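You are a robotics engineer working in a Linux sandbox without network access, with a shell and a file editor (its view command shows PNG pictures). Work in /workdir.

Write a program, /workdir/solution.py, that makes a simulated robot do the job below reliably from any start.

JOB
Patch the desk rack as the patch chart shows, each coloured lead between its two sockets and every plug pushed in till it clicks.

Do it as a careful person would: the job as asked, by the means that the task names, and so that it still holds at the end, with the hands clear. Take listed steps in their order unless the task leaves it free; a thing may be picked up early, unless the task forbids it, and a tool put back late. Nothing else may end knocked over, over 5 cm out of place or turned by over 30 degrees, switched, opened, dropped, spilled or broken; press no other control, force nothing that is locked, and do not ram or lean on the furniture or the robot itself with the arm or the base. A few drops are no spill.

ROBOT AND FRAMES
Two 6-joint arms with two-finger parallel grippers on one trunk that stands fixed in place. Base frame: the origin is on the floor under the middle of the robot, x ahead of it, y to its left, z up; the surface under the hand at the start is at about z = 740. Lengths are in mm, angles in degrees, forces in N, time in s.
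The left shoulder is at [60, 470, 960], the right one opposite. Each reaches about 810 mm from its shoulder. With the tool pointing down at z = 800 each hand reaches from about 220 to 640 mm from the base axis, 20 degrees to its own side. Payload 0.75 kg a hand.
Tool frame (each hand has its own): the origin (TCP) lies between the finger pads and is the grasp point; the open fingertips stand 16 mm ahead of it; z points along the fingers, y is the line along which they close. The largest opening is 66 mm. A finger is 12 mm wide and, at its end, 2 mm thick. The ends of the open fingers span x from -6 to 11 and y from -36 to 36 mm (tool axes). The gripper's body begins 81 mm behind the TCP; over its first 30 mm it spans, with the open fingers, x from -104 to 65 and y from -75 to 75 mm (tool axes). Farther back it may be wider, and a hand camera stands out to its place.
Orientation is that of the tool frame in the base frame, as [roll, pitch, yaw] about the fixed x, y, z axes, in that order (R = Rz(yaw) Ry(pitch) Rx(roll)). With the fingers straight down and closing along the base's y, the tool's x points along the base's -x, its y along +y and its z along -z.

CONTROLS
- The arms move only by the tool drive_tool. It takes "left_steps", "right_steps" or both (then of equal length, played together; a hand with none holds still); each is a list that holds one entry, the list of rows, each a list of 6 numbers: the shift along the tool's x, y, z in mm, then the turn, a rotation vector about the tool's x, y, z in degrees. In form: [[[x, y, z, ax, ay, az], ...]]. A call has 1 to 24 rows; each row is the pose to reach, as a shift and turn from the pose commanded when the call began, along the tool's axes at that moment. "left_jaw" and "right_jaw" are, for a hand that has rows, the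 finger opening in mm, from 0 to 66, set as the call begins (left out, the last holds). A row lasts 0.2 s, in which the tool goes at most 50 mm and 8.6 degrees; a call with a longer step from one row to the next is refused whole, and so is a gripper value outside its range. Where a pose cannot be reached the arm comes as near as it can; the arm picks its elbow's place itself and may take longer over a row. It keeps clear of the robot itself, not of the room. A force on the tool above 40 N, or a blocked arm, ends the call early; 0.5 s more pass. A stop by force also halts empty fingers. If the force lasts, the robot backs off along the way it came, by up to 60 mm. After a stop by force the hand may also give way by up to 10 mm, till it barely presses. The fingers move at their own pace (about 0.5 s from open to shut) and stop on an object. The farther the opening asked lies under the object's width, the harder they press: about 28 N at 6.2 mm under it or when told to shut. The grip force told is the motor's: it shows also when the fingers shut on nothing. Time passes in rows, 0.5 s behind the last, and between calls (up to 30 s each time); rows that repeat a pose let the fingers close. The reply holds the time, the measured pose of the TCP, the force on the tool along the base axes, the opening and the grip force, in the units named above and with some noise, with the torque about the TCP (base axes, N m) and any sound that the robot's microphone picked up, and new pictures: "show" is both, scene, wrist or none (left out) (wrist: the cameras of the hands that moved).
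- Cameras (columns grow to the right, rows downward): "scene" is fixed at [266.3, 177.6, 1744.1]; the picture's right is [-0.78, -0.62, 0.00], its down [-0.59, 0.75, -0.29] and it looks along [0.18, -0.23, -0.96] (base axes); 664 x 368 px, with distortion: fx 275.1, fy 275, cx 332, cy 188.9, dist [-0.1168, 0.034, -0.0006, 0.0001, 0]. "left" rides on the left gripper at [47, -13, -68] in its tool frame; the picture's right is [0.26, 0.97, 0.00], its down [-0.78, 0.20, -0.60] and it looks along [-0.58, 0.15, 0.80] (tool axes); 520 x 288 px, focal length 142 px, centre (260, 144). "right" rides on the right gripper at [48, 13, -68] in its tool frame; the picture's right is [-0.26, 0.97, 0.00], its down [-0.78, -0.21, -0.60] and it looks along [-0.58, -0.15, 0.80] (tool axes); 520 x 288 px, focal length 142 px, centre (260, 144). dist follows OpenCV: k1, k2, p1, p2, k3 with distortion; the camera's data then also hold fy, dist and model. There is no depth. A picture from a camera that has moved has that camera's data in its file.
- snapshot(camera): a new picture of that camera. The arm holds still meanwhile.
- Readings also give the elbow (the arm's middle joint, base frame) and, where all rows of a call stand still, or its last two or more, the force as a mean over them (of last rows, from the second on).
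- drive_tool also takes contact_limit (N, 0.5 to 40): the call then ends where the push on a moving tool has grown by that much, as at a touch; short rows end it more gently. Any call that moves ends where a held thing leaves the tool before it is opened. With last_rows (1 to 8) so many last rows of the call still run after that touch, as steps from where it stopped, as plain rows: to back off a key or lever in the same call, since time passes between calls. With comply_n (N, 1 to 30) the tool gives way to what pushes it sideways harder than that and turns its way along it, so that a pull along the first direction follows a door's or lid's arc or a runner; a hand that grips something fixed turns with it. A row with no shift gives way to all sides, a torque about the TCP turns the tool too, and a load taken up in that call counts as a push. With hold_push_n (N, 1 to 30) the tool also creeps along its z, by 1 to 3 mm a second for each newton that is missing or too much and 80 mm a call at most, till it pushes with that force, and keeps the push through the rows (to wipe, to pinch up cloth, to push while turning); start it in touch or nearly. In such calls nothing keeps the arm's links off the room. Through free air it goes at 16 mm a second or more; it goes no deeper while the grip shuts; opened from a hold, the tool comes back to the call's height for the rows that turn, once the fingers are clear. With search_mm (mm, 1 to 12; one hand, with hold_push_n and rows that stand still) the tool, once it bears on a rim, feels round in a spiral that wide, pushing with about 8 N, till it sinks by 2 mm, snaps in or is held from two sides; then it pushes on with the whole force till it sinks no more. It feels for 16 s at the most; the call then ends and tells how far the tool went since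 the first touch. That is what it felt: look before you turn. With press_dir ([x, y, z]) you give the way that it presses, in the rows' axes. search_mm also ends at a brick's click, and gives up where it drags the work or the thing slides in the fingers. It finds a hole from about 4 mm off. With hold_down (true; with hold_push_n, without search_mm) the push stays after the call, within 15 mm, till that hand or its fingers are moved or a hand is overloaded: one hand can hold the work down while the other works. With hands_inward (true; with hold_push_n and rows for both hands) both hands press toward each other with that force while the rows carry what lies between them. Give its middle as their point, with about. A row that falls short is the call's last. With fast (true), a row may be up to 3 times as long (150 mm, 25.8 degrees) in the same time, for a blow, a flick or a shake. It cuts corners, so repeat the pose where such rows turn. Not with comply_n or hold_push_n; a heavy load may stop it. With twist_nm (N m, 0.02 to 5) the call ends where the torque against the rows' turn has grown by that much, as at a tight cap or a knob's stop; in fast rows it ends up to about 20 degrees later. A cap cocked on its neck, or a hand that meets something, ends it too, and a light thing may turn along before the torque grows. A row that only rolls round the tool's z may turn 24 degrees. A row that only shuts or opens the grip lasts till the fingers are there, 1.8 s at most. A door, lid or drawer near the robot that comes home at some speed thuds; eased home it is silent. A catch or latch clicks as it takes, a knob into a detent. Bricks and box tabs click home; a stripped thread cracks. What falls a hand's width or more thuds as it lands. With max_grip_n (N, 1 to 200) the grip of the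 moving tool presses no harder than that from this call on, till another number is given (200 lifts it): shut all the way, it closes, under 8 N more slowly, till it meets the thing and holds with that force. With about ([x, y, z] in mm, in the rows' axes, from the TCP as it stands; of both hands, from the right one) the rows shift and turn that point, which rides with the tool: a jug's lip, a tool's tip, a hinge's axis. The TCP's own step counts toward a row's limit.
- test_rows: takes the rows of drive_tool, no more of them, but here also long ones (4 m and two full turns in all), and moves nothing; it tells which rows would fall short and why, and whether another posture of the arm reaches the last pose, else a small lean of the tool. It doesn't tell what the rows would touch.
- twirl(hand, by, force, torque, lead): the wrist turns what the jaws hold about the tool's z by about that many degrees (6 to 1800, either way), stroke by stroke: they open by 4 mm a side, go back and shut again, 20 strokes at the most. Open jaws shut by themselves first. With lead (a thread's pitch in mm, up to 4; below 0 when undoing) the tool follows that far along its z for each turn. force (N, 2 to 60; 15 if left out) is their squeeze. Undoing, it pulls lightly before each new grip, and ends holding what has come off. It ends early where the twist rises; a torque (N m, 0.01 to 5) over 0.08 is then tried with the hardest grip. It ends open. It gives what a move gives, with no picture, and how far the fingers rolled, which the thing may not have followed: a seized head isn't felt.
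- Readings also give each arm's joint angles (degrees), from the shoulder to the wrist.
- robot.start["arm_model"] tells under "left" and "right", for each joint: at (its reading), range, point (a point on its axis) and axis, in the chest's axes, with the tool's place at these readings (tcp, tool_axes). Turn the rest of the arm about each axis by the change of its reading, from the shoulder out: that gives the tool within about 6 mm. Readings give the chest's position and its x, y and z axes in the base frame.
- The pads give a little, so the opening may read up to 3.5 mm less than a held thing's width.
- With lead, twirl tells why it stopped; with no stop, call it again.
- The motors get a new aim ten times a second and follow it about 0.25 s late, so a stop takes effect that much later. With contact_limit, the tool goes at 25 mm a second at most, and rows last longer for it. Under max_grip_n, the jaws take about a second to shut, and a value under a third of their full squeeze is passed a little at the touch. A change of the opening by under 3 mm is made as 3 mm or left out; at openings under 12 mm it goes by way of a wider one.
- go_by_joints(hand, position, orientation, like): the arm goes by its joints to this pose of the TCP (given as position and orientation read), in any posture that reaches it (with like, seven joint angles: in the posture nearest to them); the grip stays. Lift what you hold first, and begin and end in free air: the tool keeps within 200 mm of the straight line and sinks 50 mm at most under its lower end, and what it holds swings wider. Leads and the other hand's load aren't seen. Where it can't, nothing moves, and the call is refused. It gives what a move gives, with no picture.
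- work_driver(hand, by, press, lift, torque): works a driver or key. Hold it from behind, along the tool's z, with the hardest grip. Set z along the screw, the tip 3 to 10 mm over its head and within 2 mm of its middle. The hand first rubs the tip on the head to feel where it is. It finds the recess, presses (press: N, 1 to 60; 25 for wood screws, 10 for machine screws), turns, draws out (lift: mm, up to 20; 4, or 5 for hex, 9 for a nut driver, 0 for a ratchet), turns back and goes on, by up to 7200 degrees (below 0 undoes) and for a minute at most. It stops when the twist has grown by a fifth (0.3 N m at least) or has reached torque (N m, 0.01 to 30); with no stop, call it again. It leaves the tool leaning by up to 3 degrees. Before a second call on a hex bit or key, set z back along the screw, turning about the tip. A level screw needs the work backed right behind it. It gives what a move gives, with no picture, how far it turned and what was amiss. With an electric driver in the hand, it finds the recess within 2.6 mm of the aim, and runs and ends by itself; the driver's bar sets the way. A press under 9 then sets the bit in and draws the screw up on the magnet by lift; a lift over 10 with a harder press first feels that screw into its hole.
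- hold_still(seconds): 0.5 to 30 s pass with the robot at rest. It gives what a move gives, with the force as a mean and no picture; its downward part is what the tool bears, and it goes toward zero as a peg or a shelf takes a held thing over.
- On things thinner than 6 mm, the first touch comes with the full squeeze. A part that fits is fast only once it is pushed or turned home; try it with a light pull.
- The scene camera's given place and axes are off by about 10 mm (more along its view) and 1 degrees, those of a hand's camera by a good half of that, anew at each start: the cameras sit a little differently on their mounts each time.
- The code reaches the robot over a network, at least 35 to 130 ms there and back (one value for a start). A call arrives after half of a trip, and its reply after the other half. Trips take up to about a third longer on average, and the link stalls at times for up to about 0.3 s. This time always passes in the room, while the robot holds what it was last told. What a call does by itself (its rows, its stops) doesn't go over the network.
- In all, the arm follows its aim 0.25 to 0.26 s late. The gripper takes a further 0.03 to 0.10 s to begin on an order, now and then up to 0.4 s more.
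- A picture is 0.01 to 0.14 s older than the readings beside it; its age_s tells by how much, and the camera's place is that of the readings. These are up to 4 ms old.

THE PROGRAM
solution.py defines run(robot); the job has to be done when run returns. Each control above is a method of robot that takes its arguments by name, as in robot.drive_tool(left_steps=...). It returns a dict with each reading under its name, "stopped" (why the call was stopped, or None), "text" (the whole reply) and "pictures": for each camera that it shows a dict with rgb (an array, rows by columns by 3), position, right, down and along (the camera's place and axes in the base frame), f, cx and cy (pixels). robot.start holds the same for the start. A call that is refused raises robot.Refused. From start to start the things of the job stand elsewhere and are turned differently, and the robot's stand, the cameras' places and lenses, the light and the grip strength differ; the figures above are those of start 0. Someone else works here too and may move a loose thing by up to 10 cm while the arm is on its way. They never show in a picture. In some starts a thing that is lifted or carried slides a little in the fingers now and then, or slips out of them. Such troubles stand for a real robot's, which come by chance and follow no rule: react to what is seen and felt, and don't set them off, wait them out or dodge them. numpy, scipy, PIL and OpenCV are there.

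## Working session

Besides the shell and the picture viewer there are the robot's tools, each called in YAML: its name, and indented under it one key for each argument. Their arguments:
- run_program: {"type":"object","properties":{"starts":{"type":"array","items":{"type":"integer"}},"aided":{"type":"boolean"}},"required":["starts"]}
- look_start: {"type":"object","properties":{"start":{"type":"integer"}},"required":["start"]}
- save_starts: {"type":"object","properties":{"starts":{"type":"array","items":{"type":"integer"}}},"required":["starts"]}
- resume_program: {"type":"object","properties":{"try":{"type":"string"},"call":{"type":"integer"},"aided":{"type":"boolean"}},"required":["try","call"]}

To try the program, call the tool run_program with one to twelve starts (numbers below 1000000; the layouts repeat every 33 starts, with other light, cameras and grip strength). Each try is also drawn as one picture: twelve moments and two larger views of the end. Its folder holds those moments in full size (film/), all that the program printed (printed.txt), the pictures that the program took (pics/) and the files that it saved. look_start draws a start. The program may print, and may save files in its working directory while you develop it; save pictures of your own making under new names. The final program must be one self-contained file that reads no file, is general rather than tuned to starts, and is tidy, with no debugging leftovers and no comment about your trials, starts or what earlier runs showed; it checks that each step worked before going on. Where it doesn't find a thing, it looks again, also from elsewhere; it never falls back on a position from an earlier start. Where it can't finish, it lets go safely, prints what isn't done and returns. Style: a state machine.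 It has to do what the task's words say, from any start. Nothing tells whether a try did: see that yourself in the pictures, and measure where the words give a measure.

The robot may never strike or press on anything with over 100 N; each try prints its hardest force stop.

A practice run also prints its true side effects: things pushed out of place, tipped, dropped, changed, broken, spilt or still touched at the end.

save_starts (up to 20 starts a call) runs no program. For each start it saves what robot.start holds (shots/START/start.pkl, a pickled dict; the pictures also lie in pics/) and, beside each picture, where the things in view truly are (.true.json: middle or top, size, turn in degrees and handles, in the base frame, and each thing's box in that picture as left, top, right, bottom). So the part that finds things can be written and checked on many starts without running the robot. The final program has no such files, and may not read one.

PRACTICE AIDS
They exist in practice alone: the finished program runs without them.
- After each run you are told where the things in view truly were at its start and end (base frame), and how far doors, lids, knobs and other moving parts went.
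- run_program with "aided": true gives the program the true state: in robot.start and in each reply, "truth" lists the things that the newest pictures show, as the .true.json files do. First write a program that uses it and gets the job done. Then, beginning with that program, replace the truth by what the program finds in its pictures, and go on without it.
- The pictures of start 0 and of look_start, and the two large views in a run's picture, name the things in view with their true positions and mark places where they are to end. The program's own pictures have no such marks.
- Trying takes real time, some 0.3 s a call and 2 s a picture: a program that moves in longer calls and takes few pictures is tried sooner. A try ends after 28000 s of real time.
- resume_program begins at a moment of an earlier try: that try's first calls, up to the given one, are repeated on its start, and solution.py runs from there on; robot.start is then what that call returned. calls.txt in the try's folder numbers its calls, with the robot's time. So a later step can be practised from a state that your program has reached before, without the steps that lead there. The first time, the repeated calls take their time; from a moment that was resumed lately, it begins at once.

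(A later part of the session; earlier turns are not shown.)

```bash
cd /workdir && ls && wc -l src/*.py devlog.py && cat src/a_geometry.py src/b_picture.py src/c_rack.py
```

```text
ba0.py
ba1.py
ba2.py
ba3.py
build.sh
cam0.py
col0.py
dev.py
devlog.py
ev.py
ev2.py
exp1.py
exp2.py
exp3.py
exp4.py
exp5.py
f0.py
f1.py
f2.py
f3.py
fe.py
fe2.py
k1.py
k10.py
k2.py
k3.py
k4.py
k5.py
k6.py
k7.py
k8.py
k9.py
lg.py
lib0.py
mont.py
p1.py
p2.py
p3.py
p4.py
pb1.py
pics
r1.py
r2.py
r3.py
r4.py
r5.py
r6.py
r7.py
r8.py
rp.py
runs
shots
solution.py
src
start0
t1.py
t2.py
t3.py
tmp
v1.py
v2.py
v3.py
v4.py
v5.py
v6.py
v7.py
v8.py
v9.py
xarm.py
z1.py
  101 src/a_geometry.py
  143 src/b_picture.py
  173 src/c_rack.py
   53 src/d_fingers.py
  199 src/e_plug.py
  104 src/g_kinematics.py
   57 src/h_errors.py
  174 src/i_arm.py
   97 src/j_grips.py
  102 src/k_plan.py
  274 src/m_job.py
   68 devlog.py
 1545 total
from collections import Counter, namedtuple
from functools import lru_cache
from itertools import product

import cv2
import numpy as np
from scipy.optimize import least_squares
from scipy.spatial.transform import Rotation

X, Y, Z = np.eye(3)
HANDS = ("left", "right")


# ---------------------------------------------------------------- geometry

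def rot(vector):
    """Matrix of a rotation vector in degrees."""
    return cv2.Rodrigues(np.radians(np.asarray(vector, float)))[0]


def unrot(matrix):
    """Rotation vector in degrees of a matrix."""
    return np.degrees(Rotation.from_matrix(matrix).as_rotvec())


def unit(v):
    return v / (np.linalg.norm(v, axis=-1, keepdims=True) + 1e-12)


def wrap(angle):
    return (angle + 180.0) % 360.0 - 180.0


def heading(yaw):
    return np.array([np.cos(np.radians(yaw)), np.sin(np.radians(yaw)), 0.0])


def yaw_of(pose):
    return np.degrees(np.arctan2(pose.R[1, 0], pose.R[0, 0]))


class Pose:
    """A rigid frame: its origin p and its axes, the columns of R."""

    def __init__(self, p, R=np.eye(3)):
        self.p = np.array(p, float)
        self.R = np.array(R, float)

    def __matmul__(self, other):
        return Pose(self.p + self.R @ other.p, self.R @ other.R)

    def __call__(self, points):
        return np.asarray(points, float) @ self.R.T + self.p

    def inv(self):
        return Pose(-self.R.T @ self.p, self.R.T)

    def moved(self, step):
        """Shifted by step[:3] and turned about its origin by step[3:]."""
        return Pose(self.p + step[:3], rot(step[3:]) @ self.R)

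    def shifted(self, shift):
        return Pose(self.p + shift, self.R)

    def minus(self, other):
        """The step that moves the other pose onto this one."""
        return np.r_[self.p - other.p, unrot(self.R @ other.R.T)]


def robust_fit(residual, start, scale, prior, rounds=6):
    """Gauss-Newton with Cauchy weights and a Gaussian prior round zero (spreads or a covariance).

    Returns the parameters, their covariance and the residuals."""
    x = np.array(start, float)
    pull = np.linalg.inv(prior if np.ndim(prior) == 2 else np.diag(np.square(prior)))
    r = residual(x)
    jacobian = np.stack([(residual(x + 0.01 * e) - r) / 0.01 for e in np.eye(len(x))], 1)
    for k in range(rounds):
        weight = 1.0 / (1.0 + (r / (scale * max(1.0, 4.0 - k))) ** 2)
        normal = jacobian.T @ (jacobian * weight[:, None]) + pull
        x -= np.linalg.solve(normal, jacobian.T @ (weight * r) + pull @ x)
        r = residual(x)
    return x, np.linalg.inv(normal), r


def best_of_swarm(score, spread, rounds=9, size=400):
    """Cross-entropy search round zero; score takes a batch of parameter rows."""
    rng = np.random.default_rng(0)
    spread = np.asarray(spread, float)
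    mean, root = np.zeros(len(spread)), np.diag(spread)
    for k in range(rounds):
        swarm = mean + rng.normal(size=(size * (4 if k == 0 else 1), len(spread))) @ root.T
        swarm[0] = mean
        values = score(swarm)
        elite = swarm[np.argsort(-values)[:size // 10]]
        offsets = elite - mean
        mean = elite.mean(0)
        root = np.linalg.cholesky(0.5 * offsets.T @ offsets / len(elite)
                                  + 0.7 * np.cov(elite.T) + np.diag(0.004 * spread) ** 2)
    return mean, float(score(mean[None])[0])


# ---------------------------------------------------------------- pictures

WOOD = np.array([180.0, 148.0, 115.0])
PAINTS = {
    "wood": [(180, 148, 115), (115, 90, 66), (75, 52, 34)],
    "dark": [(28, 27, 27), (62, 62, 64)],
    "white": [(235, 235, 235), (150, 147, 142)],
    "cream": [(228, 216, 172), (150, 135, 100)],
    "red": [(205, 55, 48), (110, 26, 22)],
    "yellow": [(240, 205, 45), (170, 135, 20)],
    "blue": [(50, 90, 210), (68, 90, 138), (36, 46, 76)],
    "green": [(50, 150, 60), (78, 148, 98), (42, 80, 48)],
}
PAINT = {name: k for k, name in enumerate(PAINTS)}
LEAD_COLOURS = ("red", "yellow", "blue", "white", "green")


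def colour_features(rgb):
    rgb = np.asarray(rgb, np.float32)
    total = rgb.sum(-1) + 45.0
    r, g, b = (rgb[..., k] for k in range(3))
    return np.stack([(r - g) / total * 38.0, (b - g) / total * 30.0, np.log(total) * 3.0], -1)


class Picture:
    """A camera picture. The camera's frame (right, down, along) is pose as the robot gives it, and camera
    as it truly is in the desk frame."""

    def __init__(self, data):
        self.rgb = np.asarray(data["rgb"], np.float32)
        axes = np.stack([data["right"], data["down"], data["along"]], 1)
        self.pose = Pose(data["position"], Rotation.from_matrix(axes).as_matrix())
        self.focal = np.array([data["f"], data.get("fy", data["f"])])
        self.centre = np.array([data["cx"], data["cy"]]) - 0.5
        self.dist = data.get("dist")
        self.size = np.array(self.rgb.shape[1::-1])
        self.blocked = np.zeros(self.rgb.shape[:2], np.uint8)
        self.rgb = self._balanced()
        self.camera = self._paints = None

    def _balanced(self):
        """The picture with the desk's wood brought to its standard colour."""
        pixels = self.rgb[::3, ::3].reshape(-1, 3) + 1.0
        ratio = np.log(pixels[:, ::2] / pixels[:, 1:2])
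        lit = pixels[:, 1] > 70
        middle = np.log(WOOD[::2] / WOOD[1])
        for reach in (0.13, 0.08, 0.06):
            wood = lit & (np.abs(ratio - middle).max(1) < reach)
            if wood.mean() < 0.02:
                return self.rgb
            middle = np.median(ratio[wood], 0)
        green = np.percentile(pixels[wood, 1], 60)
        return self.rgb * (WOOD / (green * np.exp([middle[0], 0.0, middle[1]]))).astype(np.float32)

    @property
    def paints(self):
        """For each paint, a map of how surely a pixel has it."""
        if self._paints is None:
            features = colour_features(cv2.GaussianBlur(self.rgb, (0, 0), 0.6))
            cost = np.stack([np.min([((features - colour_features(c)) ** 2).sum(-1) for c in shades], 0)
                             for shades in PAINTS.values()])
            odds = np.exp(cost.min(0) - cost)
            self._paints = (odds / odds.sum(0)).astype(np.float32)
        return self._paints

    def pixel(self, local):
        """Pixels of points given in the camera's frame."""
        depth = local[..., 2:]
        xy = local[..., :2] / np.maximum(depth, 1.0)
        if self.dist is not None:
            k1, k2, p1, p2, k3 = self.dist
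            x, y = np.clip(xy[..., 0], -3, 3), np.clip(xy[..., 1], -3, 3)
            r = x * x + y * y
            grow = 1 + r * (k1 + r * (k2 + r * k3))
            xy = np.stack([x * grow + 2 * p1 * x * y + p2 * (r + 2 * x * x),
                           y * grow + p1 * (r + 2 * y * y) + 2 * p2 * x * y], -1)
        return np.where(depth > 1.0, xy * self.focal + self.centre, -1e4)

    def project(self, camera, points):
        return self.pixel((points - camera.p) @ camera.R)

    def free(self, uv, margin=2.0):
        """Whether pixels lie in the picture and aren't hidden by the hand."""
        inside = ((uv >= margin) & (uv <= self.size - 1 - margin)).all(-1)
        col, row = np.moveaxis(np.clip(np.rint(uv), 0, self.size - 1).astype(int), -1, 0)
        return inside & (self.blocked[row, col] == 0)

    def block_fingers(self, mount):
        """Mark what the fingers hide: what is dark grey below the line through their tips."""
        a, b = self.project(mount, np.array([[10.0, -30, 17], [10, 30, 17]]))
        rows, cols = np.indices(self.blocked.shape)
        smooth = cv2.blur(self.rgb, (3, 3))
        grey = (smooth.max(-1) < 125) & (np.ptp(smooth, axis=-1) < 22)
        grey &= rows - a[1] > (cols - a[0]) * (b[1] - a[1]) / (b[0] - a[0])
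        _, parts = cv2.connectedComponents(cv2.morphologyEx(grey.astype(np.uint8), cv2.MORPH_OPEN, np.ones((5, 5))))
        fingers = np.isin(parts, parts[-40:]) & (parts > 0)
        self.blocked = cv2.dilate(fingers.astype(np.uint8), np.ones((5, 5)))

    def paint_at(self, paint, uv):
        col, row = np.moveaxis(np.clip(np.rint(uv), 0, self.size - 1).astype(int), -1, 0)
        return self.paints[paint, row, col]


def sample(image, uv):
    """Bilinear samples of an image at an array of pixels."""
    flat = np.asarray(uv, np.float32).reshape(-1, 2)
    count = len(flat)
    flat = np.concatenate([flat, np.zeros((-count % 1024, 2), np.float32)]).reshape(-1, 1024, 2)
    values = cv2.remap(image, flat, None, cv2.INTER_LINEAR, borderMode=cv2.BORDER_REPLICATE)
    return values.reshape(-1, *image.shape[2:])[:count].reshape(*uv.shape[:-1], *image.shape[2:])


def find_edges(picture, uv, normal, reach, ridge, group, breadth=1.0, known=None):
    """Search along each normal for a step in colour or, where ridge is set, a dark line.

    Steps of one group share their change of colour, unless it is known. Returns the offsets in pixels and their strengths."""
    pace = 0.5
    offsets = np.arange(-reach - 2.0, reach + 2.01, pace)
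    along = normal[:, ::-1] * [1, -1]
    grid = uv[:, None] + offsets[:, None] * normal[:, None]
    breadth = np.broadcast_to(breadth, len(uv))[:, None, None]
    profile = sum(sample(picture.rgb, grid + k * breadth * along[:, None]) for k in (-1, 0, 1)) / 3
    slope = 0.5 * (profile[:, 5:-3] - profile[:, 3:-5] + profile[:, 6:-2] - profile[:, 2:-6])
    change = profile[:, -4:].mean(1) - profile[:, :4].mean(1)
    for g in np.unique(group):
        change[group == g] = np.median(change[group == g], 0)
    if known is not None:
        change = np.where(known.any(1, keepdims=True), known, change)
    grey = profile.mean(-1)
    hollow = 0.5 * (grey[:, 1:-7] + grey[:, 7:-1]) - 0.25 * (grey[:, 3:-5] + 2 * grey[:, 4:-4] + grey[:, 5:-3])
    response = np.where(ridge[:, None], 1.5 * hollow, np.einsum("nkc,nc->nk", slope, unit(change)))
    peak = np.clip(response.argmax(1), 1, response.shape[1] - 2)
    before, best, after = (response[np.arange(len(uv)), peak + k] for k in (-1, 0, 1))
    is_peak = (best >= before) & (best >= after) & (best > 0)
    fraction = np.clip(0.5 * (after - before) / np.maximum(2 * best - before - after, 1e-6), -0.5, 0.5)
    return offsets[peak + 4] + fraction * pace, np.where(is_peak, best, 0.0)


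def edge_spread(strength):
    """Standard error in pixels of an edge of this strength."""
    return np.hypot(0.25, 4.0 / np.maximum(strength, 1.0))



# ---------------------------------------------------------------- the rack
# Desk frame: origin on the desk under the middle of the rack's face, x into the rack, y to the left.

RACK_TOP, RACK_DEPTH = 69.6, 58.9
SEAMS = np.array([391.2, 278.7, 142.15, -142.15, -278.7, -391.2])
MODULES = (("red", 335.3, 10), ("white", 210.3, 13), ("blue", 0.0, 31), ("green", -210.3, 13), ("cream", -335.3, 10))
SOCKETS = np.array([(-3.15, y, 33.85) for y in (360.2, 310.4, 244.45, 176.15, 100, 50, 0,
                                                -50, -100, -176.15, -244.45, -310.4, -360.2)])

# Kinds of marks. Two probes lie across a mark, inside and outside it (mm); its inside may be known to be dark;
# it is used from a least scale on (pixels per mm), with a worth in the search and a weight in the fit.
OUTLINE, SILL, SEAM, VENT, VENT_END, SCREW, LAMP, RIM, NUT = range(9)
INSIDE, OUTSIDE, DARK, LEAST, WORTH, WEIGHT = np.array([
    (-1.5, 1.5, 0, 0.1, 1.0, 0.75),
    (-1.5, 1.5, 1, 0.1, 1.0, 0.6),
    (-2.5, 2.5, 0, 0.2, 2.0, 0.5),
    (0.0, 3.0, 1, 0.55, 0.0, 1.0),
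    (-1.5, 1.5, 1, 0.5, 0.0, 0.65),
    (0.0, 3.5, 1, 0.4, 2.0, 0.9),
    (0.0, 3.5, 0, 0.4, 1.0, 0.0),
    (-1.8, 1.7, 1, 0.45, 6.0, 0.9),
    (-2.3, 2.7, 0, 0.2, 3.0, 0.0)]).T


def rack_marks():
    """Points on the rack's marks: place, direction along and across the edge, kind, and the mark they belong to."""
    rows = []

    def add(points, along, across, kind):
        mark = rows[-1][-1] + 1 if rows else 0
        rows.extend([*point, *a, *b, kind, mark] for point, a, b in zip(*np.broadcast_arrays(points, along, across)))

    def add_ring(centre, radius, count, kind):
        outward = np.array([rot(360 / count * k * X) @ Y for k in range(count)])
        add(centre + radius * outward, np.cross(X, outward), outward, kind)

    for (_, centre, slots), left, right in zip(MODULES, SEAMS, SEAMS[1:]):
        for ys in np.linspace(left - 8, right + 8, slots // 4 * 5).reshape(-1, 5):
            add([(-0.65, y, RACK_TOP) for y in ys], Y, X, OUTLINE)
            add([(RACK_DEPTH, y, RACK_TOP) for y in ys], Y, X, OUTLINE)
            add([(0, y, 6) for y in ys], Y, X + Z, OUTLINE)
            add([(-2.1, y, 0) for y in ys], Y, -X - Z, SILL)
        vents = centre + (np.arange(slots) - (slots - 1) / 2) * 8.01
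        add([(x, y, RACK_TOP) for y in vents for x in (18, 30, 42)], X, Y, VENT)
        add([(11.9, y, RACK_TOP) for y in vents], Y, -X, VENT_END)
        add([(47.9, y, RACK_TOP) for y in vents], Y, X, VENT_END)
        for y in (left - 6.9, right + 6.9):
            for z in (11.4, 63.9):
                add_ring((-0.5, y, z), 0, 4, SCREW)
        for y in (-12, -4, 4, 12):
            add_ring((-0.7, centre + y, 13.8), 0, 4, LAMP)
    for y in SEAMS[1:-1]:
        for half in (0, 30):
            add([(x + half, y, RACK_TOP) for x in np.linspace(5, 25, 4)], X, Y, SEAM)
            add([(0, y, z + half) for z in np.linspace(13, 33, 4)], Z, Y, SEAM)
    for socket in SOCKETS:
        add_ring(socket, 3.43, 12, RIM)
        add_ring(socket * [0.5, 1, 1], 7.5, 8, NUT)
    rows = np.array(rows)
    return rows[:, :3], rows[:, 3:6], rows[:, 6:9], rows[:, 9].astype(int), rows[:, 10].astype(int)


RACK_MARKS = rack_marks()


def search_rack(picture, desk_z):
    """Where in the base frame the rack's colours show best in a picture of the whole desk."""
    rows = []
    for (paint, _, _), left, right in zip(MODULES, SEAMS, SEAMS[1:]):
        for y in np.arange(right + 6, left - 5, 16):
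            rows += [(x, y, RACK_TOP, PAINT[paint]) for x in (5, 55)]
            rows += [(-15, y, 0, PAINT["wood"]), (RACK_DEPTH + 10, y, RACK_TOP, PAINT["wood"])]
    rows = np.array(rows)
    origins = np.array([(x, y, desk_z) for x in np.arange(380, 720, 6.0) for y in np.arange(-280, 280, 6.0)])
    uv = picture.project(picture.pose, origins[:, None] + rows[:, :3])
    return origins[np.argmax((picture.paint_at(rows[:, 3].astype(int), uv) * picture.free(uv, 0)).sum(1))]


def mark_pixels(picture, camera):
    """For each point of the marks: its pixel, its normal, its scale across the edge, and whether it can be made out."""
    points, along, across, kind, _ = RACK_MARKS
    uv = picture.project(camera, points)
    tangent = picture.project(camera, points + along) - uv
    sideways = picture.project(camera, points + across) - uv
    normal = np.where((kind == VENT_END)[:, None], unit(sideways), unit(tangent)[:, ::-1] * [1, -1])
    scale = (normal * sideways).sum(1)
    clear = (np.abs(scale) > LEAST[kind]) & ((kind != VENT_END) | (np.linalg.norm(tangent, axis=1) > 0.8))
    clear &= (points[:, 0] < 1) | (camera.p[2] > RACK_TOP + 10)
    return uv, normal * np.sign(scale)[:, None], np.abs(scale), clear


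def lock_on_rack(picture, prior, cover, reach=22):
    """The step from a prior camera pose at which most marks show where they should, their worth and its share."""
    points, _, _, kind, mark = RACK_MARKS
    uv, normal, scale, clear = mark_pixels(picture, prior)
    index = np.flatnonzero(clear & (WORTH[kind] > 0) & (np.abs(uv - picture.centre) < picture.size / 2 + 10).all(1))
    index = index[np.bincount(mark[index], minlength=mark[-1] + 1)[mark[index]] > 1]
    if len(index) < 20:
        return np.zeros(6), 0.0, 0.0
    image = np.log(cv2.GaussianBlur(picture.rgb, (0, 0), 0.7) + 15.0)
    image[picture.blocked > 0] = np.nan
    border = reach + 30
    image = np.pad(image, ((border, border), (border, border), (0, 0)), constant_values=np.nan)
    windows = np.lib.stride_tricks.sliding_window_view(image, (2 * reach + 1,) * 2, axis=(0, 1))

    def probe(offset):
        pixels = np.sign(offset[kind]) * np.clip(np.abs(offset[kind]) * scale, 2.4 * np.abs(offset / (OUTSIDE - INSIDE))[kind], 12)
        col, row = np.rint(uv + pixels[:, None] * normal + 30)[index].astype(int).T
        return windows[row, col]

    change = np.nan_to_num(probe(OUTSIDE) - probe(INSIDE))
    _, first, count = np.unique(mark[index], return_index=True, return_counts=True)
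    kinds = kind[index[first]]
    change = np.add.reduceat(change, first) / np.bincount(mark)[mark[index[first]], None, None, None] ** 0.5
    change /= count[:, None, None, None] ** 0.5
    table = np.where(DARK[kinds, None, None] > 0, change.mean(1), np.sqrt((change ** 2).mean(1)))
    table = np.tanh(table / 0.5)
    table = ((table - table.mean((1, 2), keepdims=True)) * WORTH[kinds, None, None]).astype(np.float32)

    middles = np.add.reduceat(points[index], first) / count[:, None]
    at = picture.project(prior, middles)
    slope = np.stack([(picture.project(prior.moved(0.01 * e), middles) - at) * 100 for e in np.eye(6)], 0)
    pull, flat = np.linalg.inv(cover), slope.reshape(6, -1)

    def score(steps, tables):
        cell = np.clip(np.rint(steps @ flat).astype(np.int32) + reach + 1, 0, 2 * reach + 2)
        return tables[np.arange(len(tables)), cell[..., 1::2], cell[..., 0::2]].sum(-1)

    rng = np.random.default_rng(0)
    steps = rng.normal(size=(8000, 1, 6)) @ np.linalg.cholesky(2 * cover).T
    for slack, keep in ((2, 60), (2, 40), (1, 30), (1, 20), (1, 12), (0, 8), (0, 4), (0, 1)):
        tables = np.array([cv2.dilate(t, np.ones((2 * slack + 1,) * 2)) for t in table])
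        tables = np.pad(tables, ((0, 0), (1, 1), (1, 1)))
        values = score(steps, tables) - 0.15 * ((steps @ pull) * steps).sum(-1)
        order = np.argsort(-values.max(1))[:keep]
        best = steps[order, values.argmax(1)[order]]
        root = np.linalg.cholesky(np.linalg.inv(2 * pull + flat @ flat.T / len(middles) / (0.5 + 0.5 * slack) ** 2))
        steps = best[:, None] + (rng.normal(size=(keep, 60, 6)) * np.linspace(0, 1.2, 60)[:, None]) @ root.T
    seen = WORTH[kinds] @ picture.free(picture.project(prior.moved(best[0]), middles), 0)
    value = float(score(best[0], tables))
    return best[0], value, value / (seen + 1)


def measure_rack(picture, camera, reach):
    """Edge points of the rack found near where the camera pose expects them, with their standard errors."""
    kind, mark = RACK_MARKS[3:]
    uv, normal, _, clear = mark_pixels(picture, camera)
    index = np.flatnonzero(clear & (WEIGHT[kind] > 0) & picture.free(uv, reach + 2))
    if len(index) < 10:
        return index[:0], uv[:0], normal[:0], uv[:0, 0]
    uv, normal, kind = uv[index], normal[index], kind[index]
    offset, strength = find_edges(picture, uv, normal, reach, INSIDE[kind] == 0, mark[index],
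                                  np.where(np.isin(kind, (VENT_END, SCREW, RIM)), 0.3, 1.0),
                                  np.outer(DARK[kind], np.ones(3)))
    good = strength > 5
    return index[good], (uv + offset[:, None] * normal)[good], normal[good], (edge_spread(strength) / WEIGHT[kind])[good]


def track_rack(picture, prior, cover):
    """The camera's pose that best fits both the rack and the prior, its covariance, and how much agrees."""
    step, value, share = lock_on_rack(picture, prior, 2 * cover + np.diag([1.5, 1.5, 1.5, 0.4, 0.4, 0.4]) ** 2)
    after = cover
    for reach in (2, 1.5, 1.5):
        index, found, normal, error = measure_rack(picture, prior.moved(step), reach)
        if len(index) < 15:
            return prior, cover, 0.0, 0.0
        points = RACK_MARKS[0][index]
        step, after, _ = robust_fit(
            lambda s: ((picture.project(prior.moved(s), points) - found) * normal).sum(1) / (2 * error),
            step, 0.75, cover)
    return prior.moved(step), after, value, share
```

```bash
cd /workdir && cat src/d_fingers.py src/e_plug.py
```

```text
# ---------------------------------------------------------------- the fingers, as the hand's camera sees them

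def finger_edges(width):
    """Points on the outline of the two fingertips in the tool frame, with the outline's direction there."""
    points, along, group = [], [], []
    for side in (-1, 1):
        y = side * width / 2
        for k, (corner, way, stops) in enumerate((
                ((8.5, y, 16), (-1, 0, 0), np.linspace(2, 8, 8)),
                ((-1.2, y, 16), (-0.349, side * 0.093, -1), np.linspace(3, 36, 16)),
                ((8.5, y + side * 1.86, 16), (0.214, side * 0.406, -1), np.linspace(2, 20, 16)))):
            points += [np.array(corner) + t * np.array(way) for t in stops]
            along += [unit(np.array(way, float))] * len(stops)
            group += [3 * (side > 0) + k] * len(stops)
    return np.array(points), np.array(along), np.array(group)


def finger_outline(picture, mount, width):
    """Pixels of the fingertips' outline, the normals that point off the fingers, and the edge each is on."""
    points, along, group = finger_edges(width)
    uv = picture.project(mount, points)
    normal = unit(picture.project(mount, points + along) - uv)[:, ::-1] * [1, -1]
    return uv, normal * np.array([1, 1, -1, -1, -1, 1])[group, None], group


def swarm_pixels(picture, camera, steps, points):
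    """Pixels of the points for each of a batch of small moves of the camera."""
    turns = Rotation.from_rotvec(np.radians(steps[:, 3:])).as_matrix() @ camera.R
    return picture.pixel((points - (camera.p + steps[:, :3])[:, None]) @ turns)


def fit_mount(picture, mount, width):
    """The camera's true pose in the tool frame from a picture of the open fingers, and the share that fits."""
    points = finger_edges(width)[0]
    light = np.log(cv2.GaussianBlur(picture.rgb, (0, 0), 1.0).max(-1) + 10.0)
    light = np.clip(light, np.log(70.0), np.log(130.0))
    spread = np.array([6, 6, 6, 0.6, 0.6, 0.6])
    normal = finger_outline(picture, mount, width)[1]

    def score(steps):
        uv = swarm_pixels(picture, mount, steps, points)
        return sum(sample(light, uv + k * normal) - sample(light, uv - k * normal) for k in (1.5, 4)).mean(1)

    step = best_of_swarm(score, spread, 12)[0]
    for reach in (3, 2, 1.5):
        uv, normal, group = finger_outline(picture, mount.moved(step), width)
        offset, strength = find_edges(picture, uv, normal, reach, group < 0, group, 0.5)
        found, error = uv + offset[:, None] * normal, edge_spread(strength)
        step, _, residual = robust_fit(
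            lambda s: ((picture.project(mount.moved(s), points) - found) * normal).sum(1) / error, step, 1.5, spread)
    return mount.moved(step), float(np.mean(np.abs(residual * error) < 0.7))


# ---------------------------------------------------------------- plugs
# A plug's frame: origin at its tip, x the way it points. Its parts are given by their distance behind the tip.

PLUG_LENGTH, PLUG_HEIGHT, HOME_DEPTH, CABLE_LENGTH = 82.0, 6.8, 25.0, 350.0
FLANK, RING, SHOULDER, BAND = range(4)
BODY, BY_BAND, ON_BAND, BESIDE, NOSE = range(5)


def plug_edges():
    """Edge points of a plug: distance behind the tip, radius, angle from the side facing the camera, kind, group."""
    rows = []

    def add(behind, radius, angle, kind):
        group = rows[-1][-1] + 1 if rows else 0
        rows.extend([*row, kind, group] for row in zip(*np.broadcast_arrays(behind, radius, angle)))

    for angle in (-90, 90):
        for behind in (np.linspace(28, 38, 7), np.linspace(40, 50, 6), np.linspace(65, 73, 5)):
            add(behind, np.interp(behind, [28, 57, 73], [6.2, 6.52, 6.18]), angle, FLANK)
    for behind in (8.2, 12.93):
        add(behind, 3.17, np.linspace(-40, 40, 5), RING)
    add(25.26, 5.8, np.linspace(-50, 50, 9), SHOULDER)
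    for behind in (52.16, 62.1):
        add(behind, 6.52, np.linspace(-55, 55, 11), BAND)
    rows = np.array(rows)
    return rows[:, 0], rows[:, 1], np.radians(rows[:, 2]), rows[:, 3].astype(int), rows[:, 4].astype(int)


PLUG_EDGES = plug_edges()


def plug_points(tip, axis, eye, behind, radius, angle):
    """Points on the surface of plugs (tips and axes may be batches), as seen from an eye."""
    tip, axis = tip[..., None, :], axis[..., None, :]
    toward = eye - tip
    toward = toward - axis * (toward * axis).sum(-1, keepdims=True)
    distance = np.linalg.norm(toward, axis=-1)
    toward = unit(toward)
    limit = np.arccos(np.minimum(radius / distance, 0.9))
    angle = np.clip(angle, -limit, limit)[..., None]
    across = np.cross(axis, toward)
    return tip - behind[:, None] * axis + radius[:, None] * (np.cos(angle) * toward + np.sin(angle) * across)


def plug_pixels(picture, plug, behind, radius, angle):
    return picture.project(picture.camera, plug_points(plug.p, plug.R[:, 0], picture.camera.p, behind, radius, angle))


def telling_colour(colour):
    """The direction in colour that tells a plug from the desk, lit or in shadow."""
    if colour == "white":
        return np.array([0.1, 0.5, 0.85])
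    paint = np.array(PAINTS[colour][0], float)
    return paint - unit(WOOD) * (paint @ unit(WOOD))


def measure_plug_edges(picture, plug, colour, reach):
    """Edge points of a plug found near where its pose expects them."""
    behind, radius, angle, kind, group = PLUG_EDGES
    uv = plug_pixels(picture, plug, behind, radius, angle)
    side = kind == FLANK
    tangent = plug_pixels(picture, plug, behind + side, radius, angle + 0.05 * ~side) - uv
    normal = unit(tangent)[:, ::-1] * [1, -1]
    scale = np.linalg.norm(plug_pixels(picture, plug, behind + 1, radius, angle) - uv, axis=1)
    use = picture.free(uv, reach + 2) & (scale > np.array([0.3, 0.9, 0.3, 0.35])[kind])
    use &= (kind != SHOULDER) | (plug.inv()(picture.camera.p)[0] < -15)
    index = np.flatnonzero(use)
    if len(index) < 8:
        return index[:0], uv[:0], normal[:0], scale[:0]
    uv, normal, kind = uv[index], normal[index], kind[index]
    inner = plug_pixels(picture, plug, behind + ~side, radius, angle * ~side)[index] - uv
    inward = np.sign((inner * normal).sum(1))
    known = np.outer(inward * np.isin(kind, (FLANK, SHOULDER)), telling_colour(colour))
    offset, strength = find_edges(picture, uv, normal, reach, kind == RING, group[index], 0.6, known)
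    good = strength > 5
    spread = edge_spread(strength) * np.array([1.3, 1.0, 1.3, 0.8])[kind]
    return index[good], (uv + offset[:, None] * normal)[good], normal[good], spread[good]


def plug_moved(plug, step):
    """The plug moved in its own axes about the middle of its barrel."""
    middle = Pose([-45.0, 0, 0])
    return plug @ middle.moved(step) @ middle.inv()


def fit_plug_edges(picture, prior, colour, spread, step):
    """Refine a plug's step from a prior pose on its edges. Returns its pose and how many edge points agree."""
    agreeing = 0
    for reach in (3, 2, 1.5):
        index, found, normal, error = measure_plug_edges(picture, plug_moved(prior, step), colour, reach)
        if len(index) < 12:
            return plug_moved(prior, step), 0
        parts = [part[index] for part in PLUG_EDGES[:3]]
        step, _, residual = robust_fit(
            lambda s: ((plug_pixels(picture, plug_moved(prior, s), *parts) - found) * normal).sum(1) / error,
            step, 1.5, spread)
        agreeing = int((np.abs(residual * error) < 0.7).sum())
    return plug_moved(prior, step), agreeing


def plug_patches():
    """Points on and round a plug: distance behind the tip, radius, angle, weight of its paint there, and part."""
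    rows = []
    for behind in (27, 31, 36, 41, 46, 50, 65, 69, 73, 78):
        part = BY_BAND if 45 < behind < 70 else BODY
        rows += [(behind, 6.3 - 1.5 * (behind > 75), angle, 1.0, part) for angle in (-45, 0, 45)]
        rows += [(behind, radius, angle, -0.45, BESIDE) for radius in (8.5, 11.5) for angle in (-90, 90)]
    rows += [(behind, 6.7, angle, -0.4, ON_BAND) for behind in (55.5, 57.5, 59.5) for angle in (-35, 0, 35)]
    rows += [(behind, 6.0, angle, -0.5, BESIDE) for behind in (10, 16, 22, 86) for angle in (-90, 90)]
    rows += [(behind, 2.0, angle, -0.3, NOSE) for behind in (6, 11, 16, 21) for angle in (-90, 90)]
    rows += [(behind, 2.0, 0, 0.7, BODY) for behind in (85, 89, 93)]
    rows = np.array(rows)
    return rows[:, 0], rows[:, 1], np.radians(rows[:, 2]), rows[:, 3], rows[:, 4]


PLUG_PATCHES = plug_patches()


def plug_likeness(picture, colour, tips, axes):
    """How much the picture shows a plug of this colour at each of a batch of poses; 1 is a perfect match."""
    behind, radius, angle, weight, part = PLUG_PATCHES
    uv = picture.project(picture.camera, plug_points(tips, axes, picture.camera.p, behind, radius, angle))
    seen = picture.free(uv, 0)
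    paint = sample(picture.paints[PAINT[colour]], uv)
    light = sample(picture.rgb, uv) @ unit(np.array(PAINTS[colour][0], np.float32))

    def mean(values, which):
        return (values * seen)[:, part == which].sum(1) / np.maximum(seen[:, part == which].sum(1), 1)

    full = np.maximum(weight, 0)
    shape = (paint * weight * seen).sum(1) / np.maximum(seen @ full, 0.6 * full.sum())
    band = np.clip(1 - mean(light, ON_BAND) / (mean(light, BY_BAND) + 1), 0, 1)
    band = np.where(seen[:, part == ON_BAND].sum(1) > 2, 0.25 + 0.75 * np.tanh(band / 0.4), 0.75)
    return shape * band * (1 - (0.25 if colour == "white" else 0.5) * mean(paint, NOSE))


def match_plug(picture, prior, colour, spread):
    """The step from a prior pose at which the picture looks most like a plug, and the likeness there."""
    def score(steps):
        axes = Rotation.from_rotvec(np.radians(steps[:, 3:])).apply(X)
        tips = prior(steps[:, :3] + 45 * (axes - X))
        return plug_likeness(picture, colour, tips, axes @ prior.R.T) - 0.003 * ((steps / spread) ** 2).sum(1)

    return best_of_swarm(score, spread, 7, 150)


def recognise_plug(picture, prior, colour, spread):
    """The pose of a plug expected near a prior pose, its likeness, and how many edge points agree."""
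    spread = np.array(spread, float)
    step, likeness = match_plug(picture, prior, colour, spread)
    plug, agreeing = fit_plug_edges(picture, prior, colour, spread, step)
    return plug, likeness, agreeing


def level(plug):
    """The plug as it would lie flat on the desk."""
    return Pose([*plug.p[:2], PLUG_HEIGHT], rot(yaw_of(plug) * Z))


def in_socket(socket, depth, roll=0.0):
    """A plug on a socket's axis, its tip that far in."""
    return Pose(SOCKETS[socket] + depth * X, rot(roll * X))


def hide_plug(picture, plug):
    """Mark the pixels of a plug's barrel as blocked."""
    behind, angle = np.array(list(product((26, 55, 80), np.radians([-90, 90])))).T
    outline = plug_pixels(picture, plug, behind, np.full(6, 7.0), angle)
    if np.abs(outline).max() < 2000:
        cv2.fillConvexPoly(picture.blocked, cv2.convexHull(np.rint(outline).astype(np.int32)), 1)


def find_plugs(picture, colour, least=0.25):
    """The plugs of one colour that lie on the desk in a picture: likeness and pose, the best first."""
    grid = np.stack(np.meshgrid(np.arange(-380, -8, 2.5), np.arange(-620, 620, 2.5), [PLUG_HEIGHT]), -1)[:, :, 0]
    uv = picture.project(picture.camera, grid)
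    paint = sample(picture.paints[PAINT[colour]], uv) * picture.free(uv, 0)
    body = cv2.blur(paint.astype(np.float32), (4, 4)) - cv2.blur(paint.astype(np.float32), (17, 17))
    peaks = np.flatnonzero((body > 0.25) & (body > cv2.dilate(body, np.ones((3, 3))) - 0.12))
    spots = grid.reshape(-1, 3)[peaks[np.argsort(-body.ravel()[peaks])[:250]]]
    if not len(spots):
        return []
    yaws = np.arange(0, 360, 10.0)
    spot, yaw, behind = (a.ravel() for a in np.meshgrid(np.arange(len(spots)), np.arange(len(yaws)), [34, 42, 70]))
    axes = np.array([heading(a) for a in yaws])[yaw]
    tips = spots[spot] + behind[:, None] * axes
    values = np.concatenate([plug_likeness(picture, colour, tips[k:k + 4000], axes[k:k + 4000])
                             for k in range(0, len(tips), 4000)])
    found, bands = [], tips - 52 * axes
    while len(found) < 4 and values.max() > 0.7 * least:
        best = values.argmax()
        prior = Pose(tips[best], rot(yaws[yaw[best]] * Z))
        step, value = match_plug(picture, prior, colour, np.array([3, 2, 0.5, 0.1, 0.5, 5]))
        found.append((value, plug_moved(prior, step)))
        local = found[-1][1].inv()(bands) + 52 * X
        values[(np.abs(local[:, 0]) < 32) & (np.abs(local[:, 1]) < 10)] = 0
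    return sorted((entry for entry in found if entry[0] > least), key=lambda entry: -entry[0])
```

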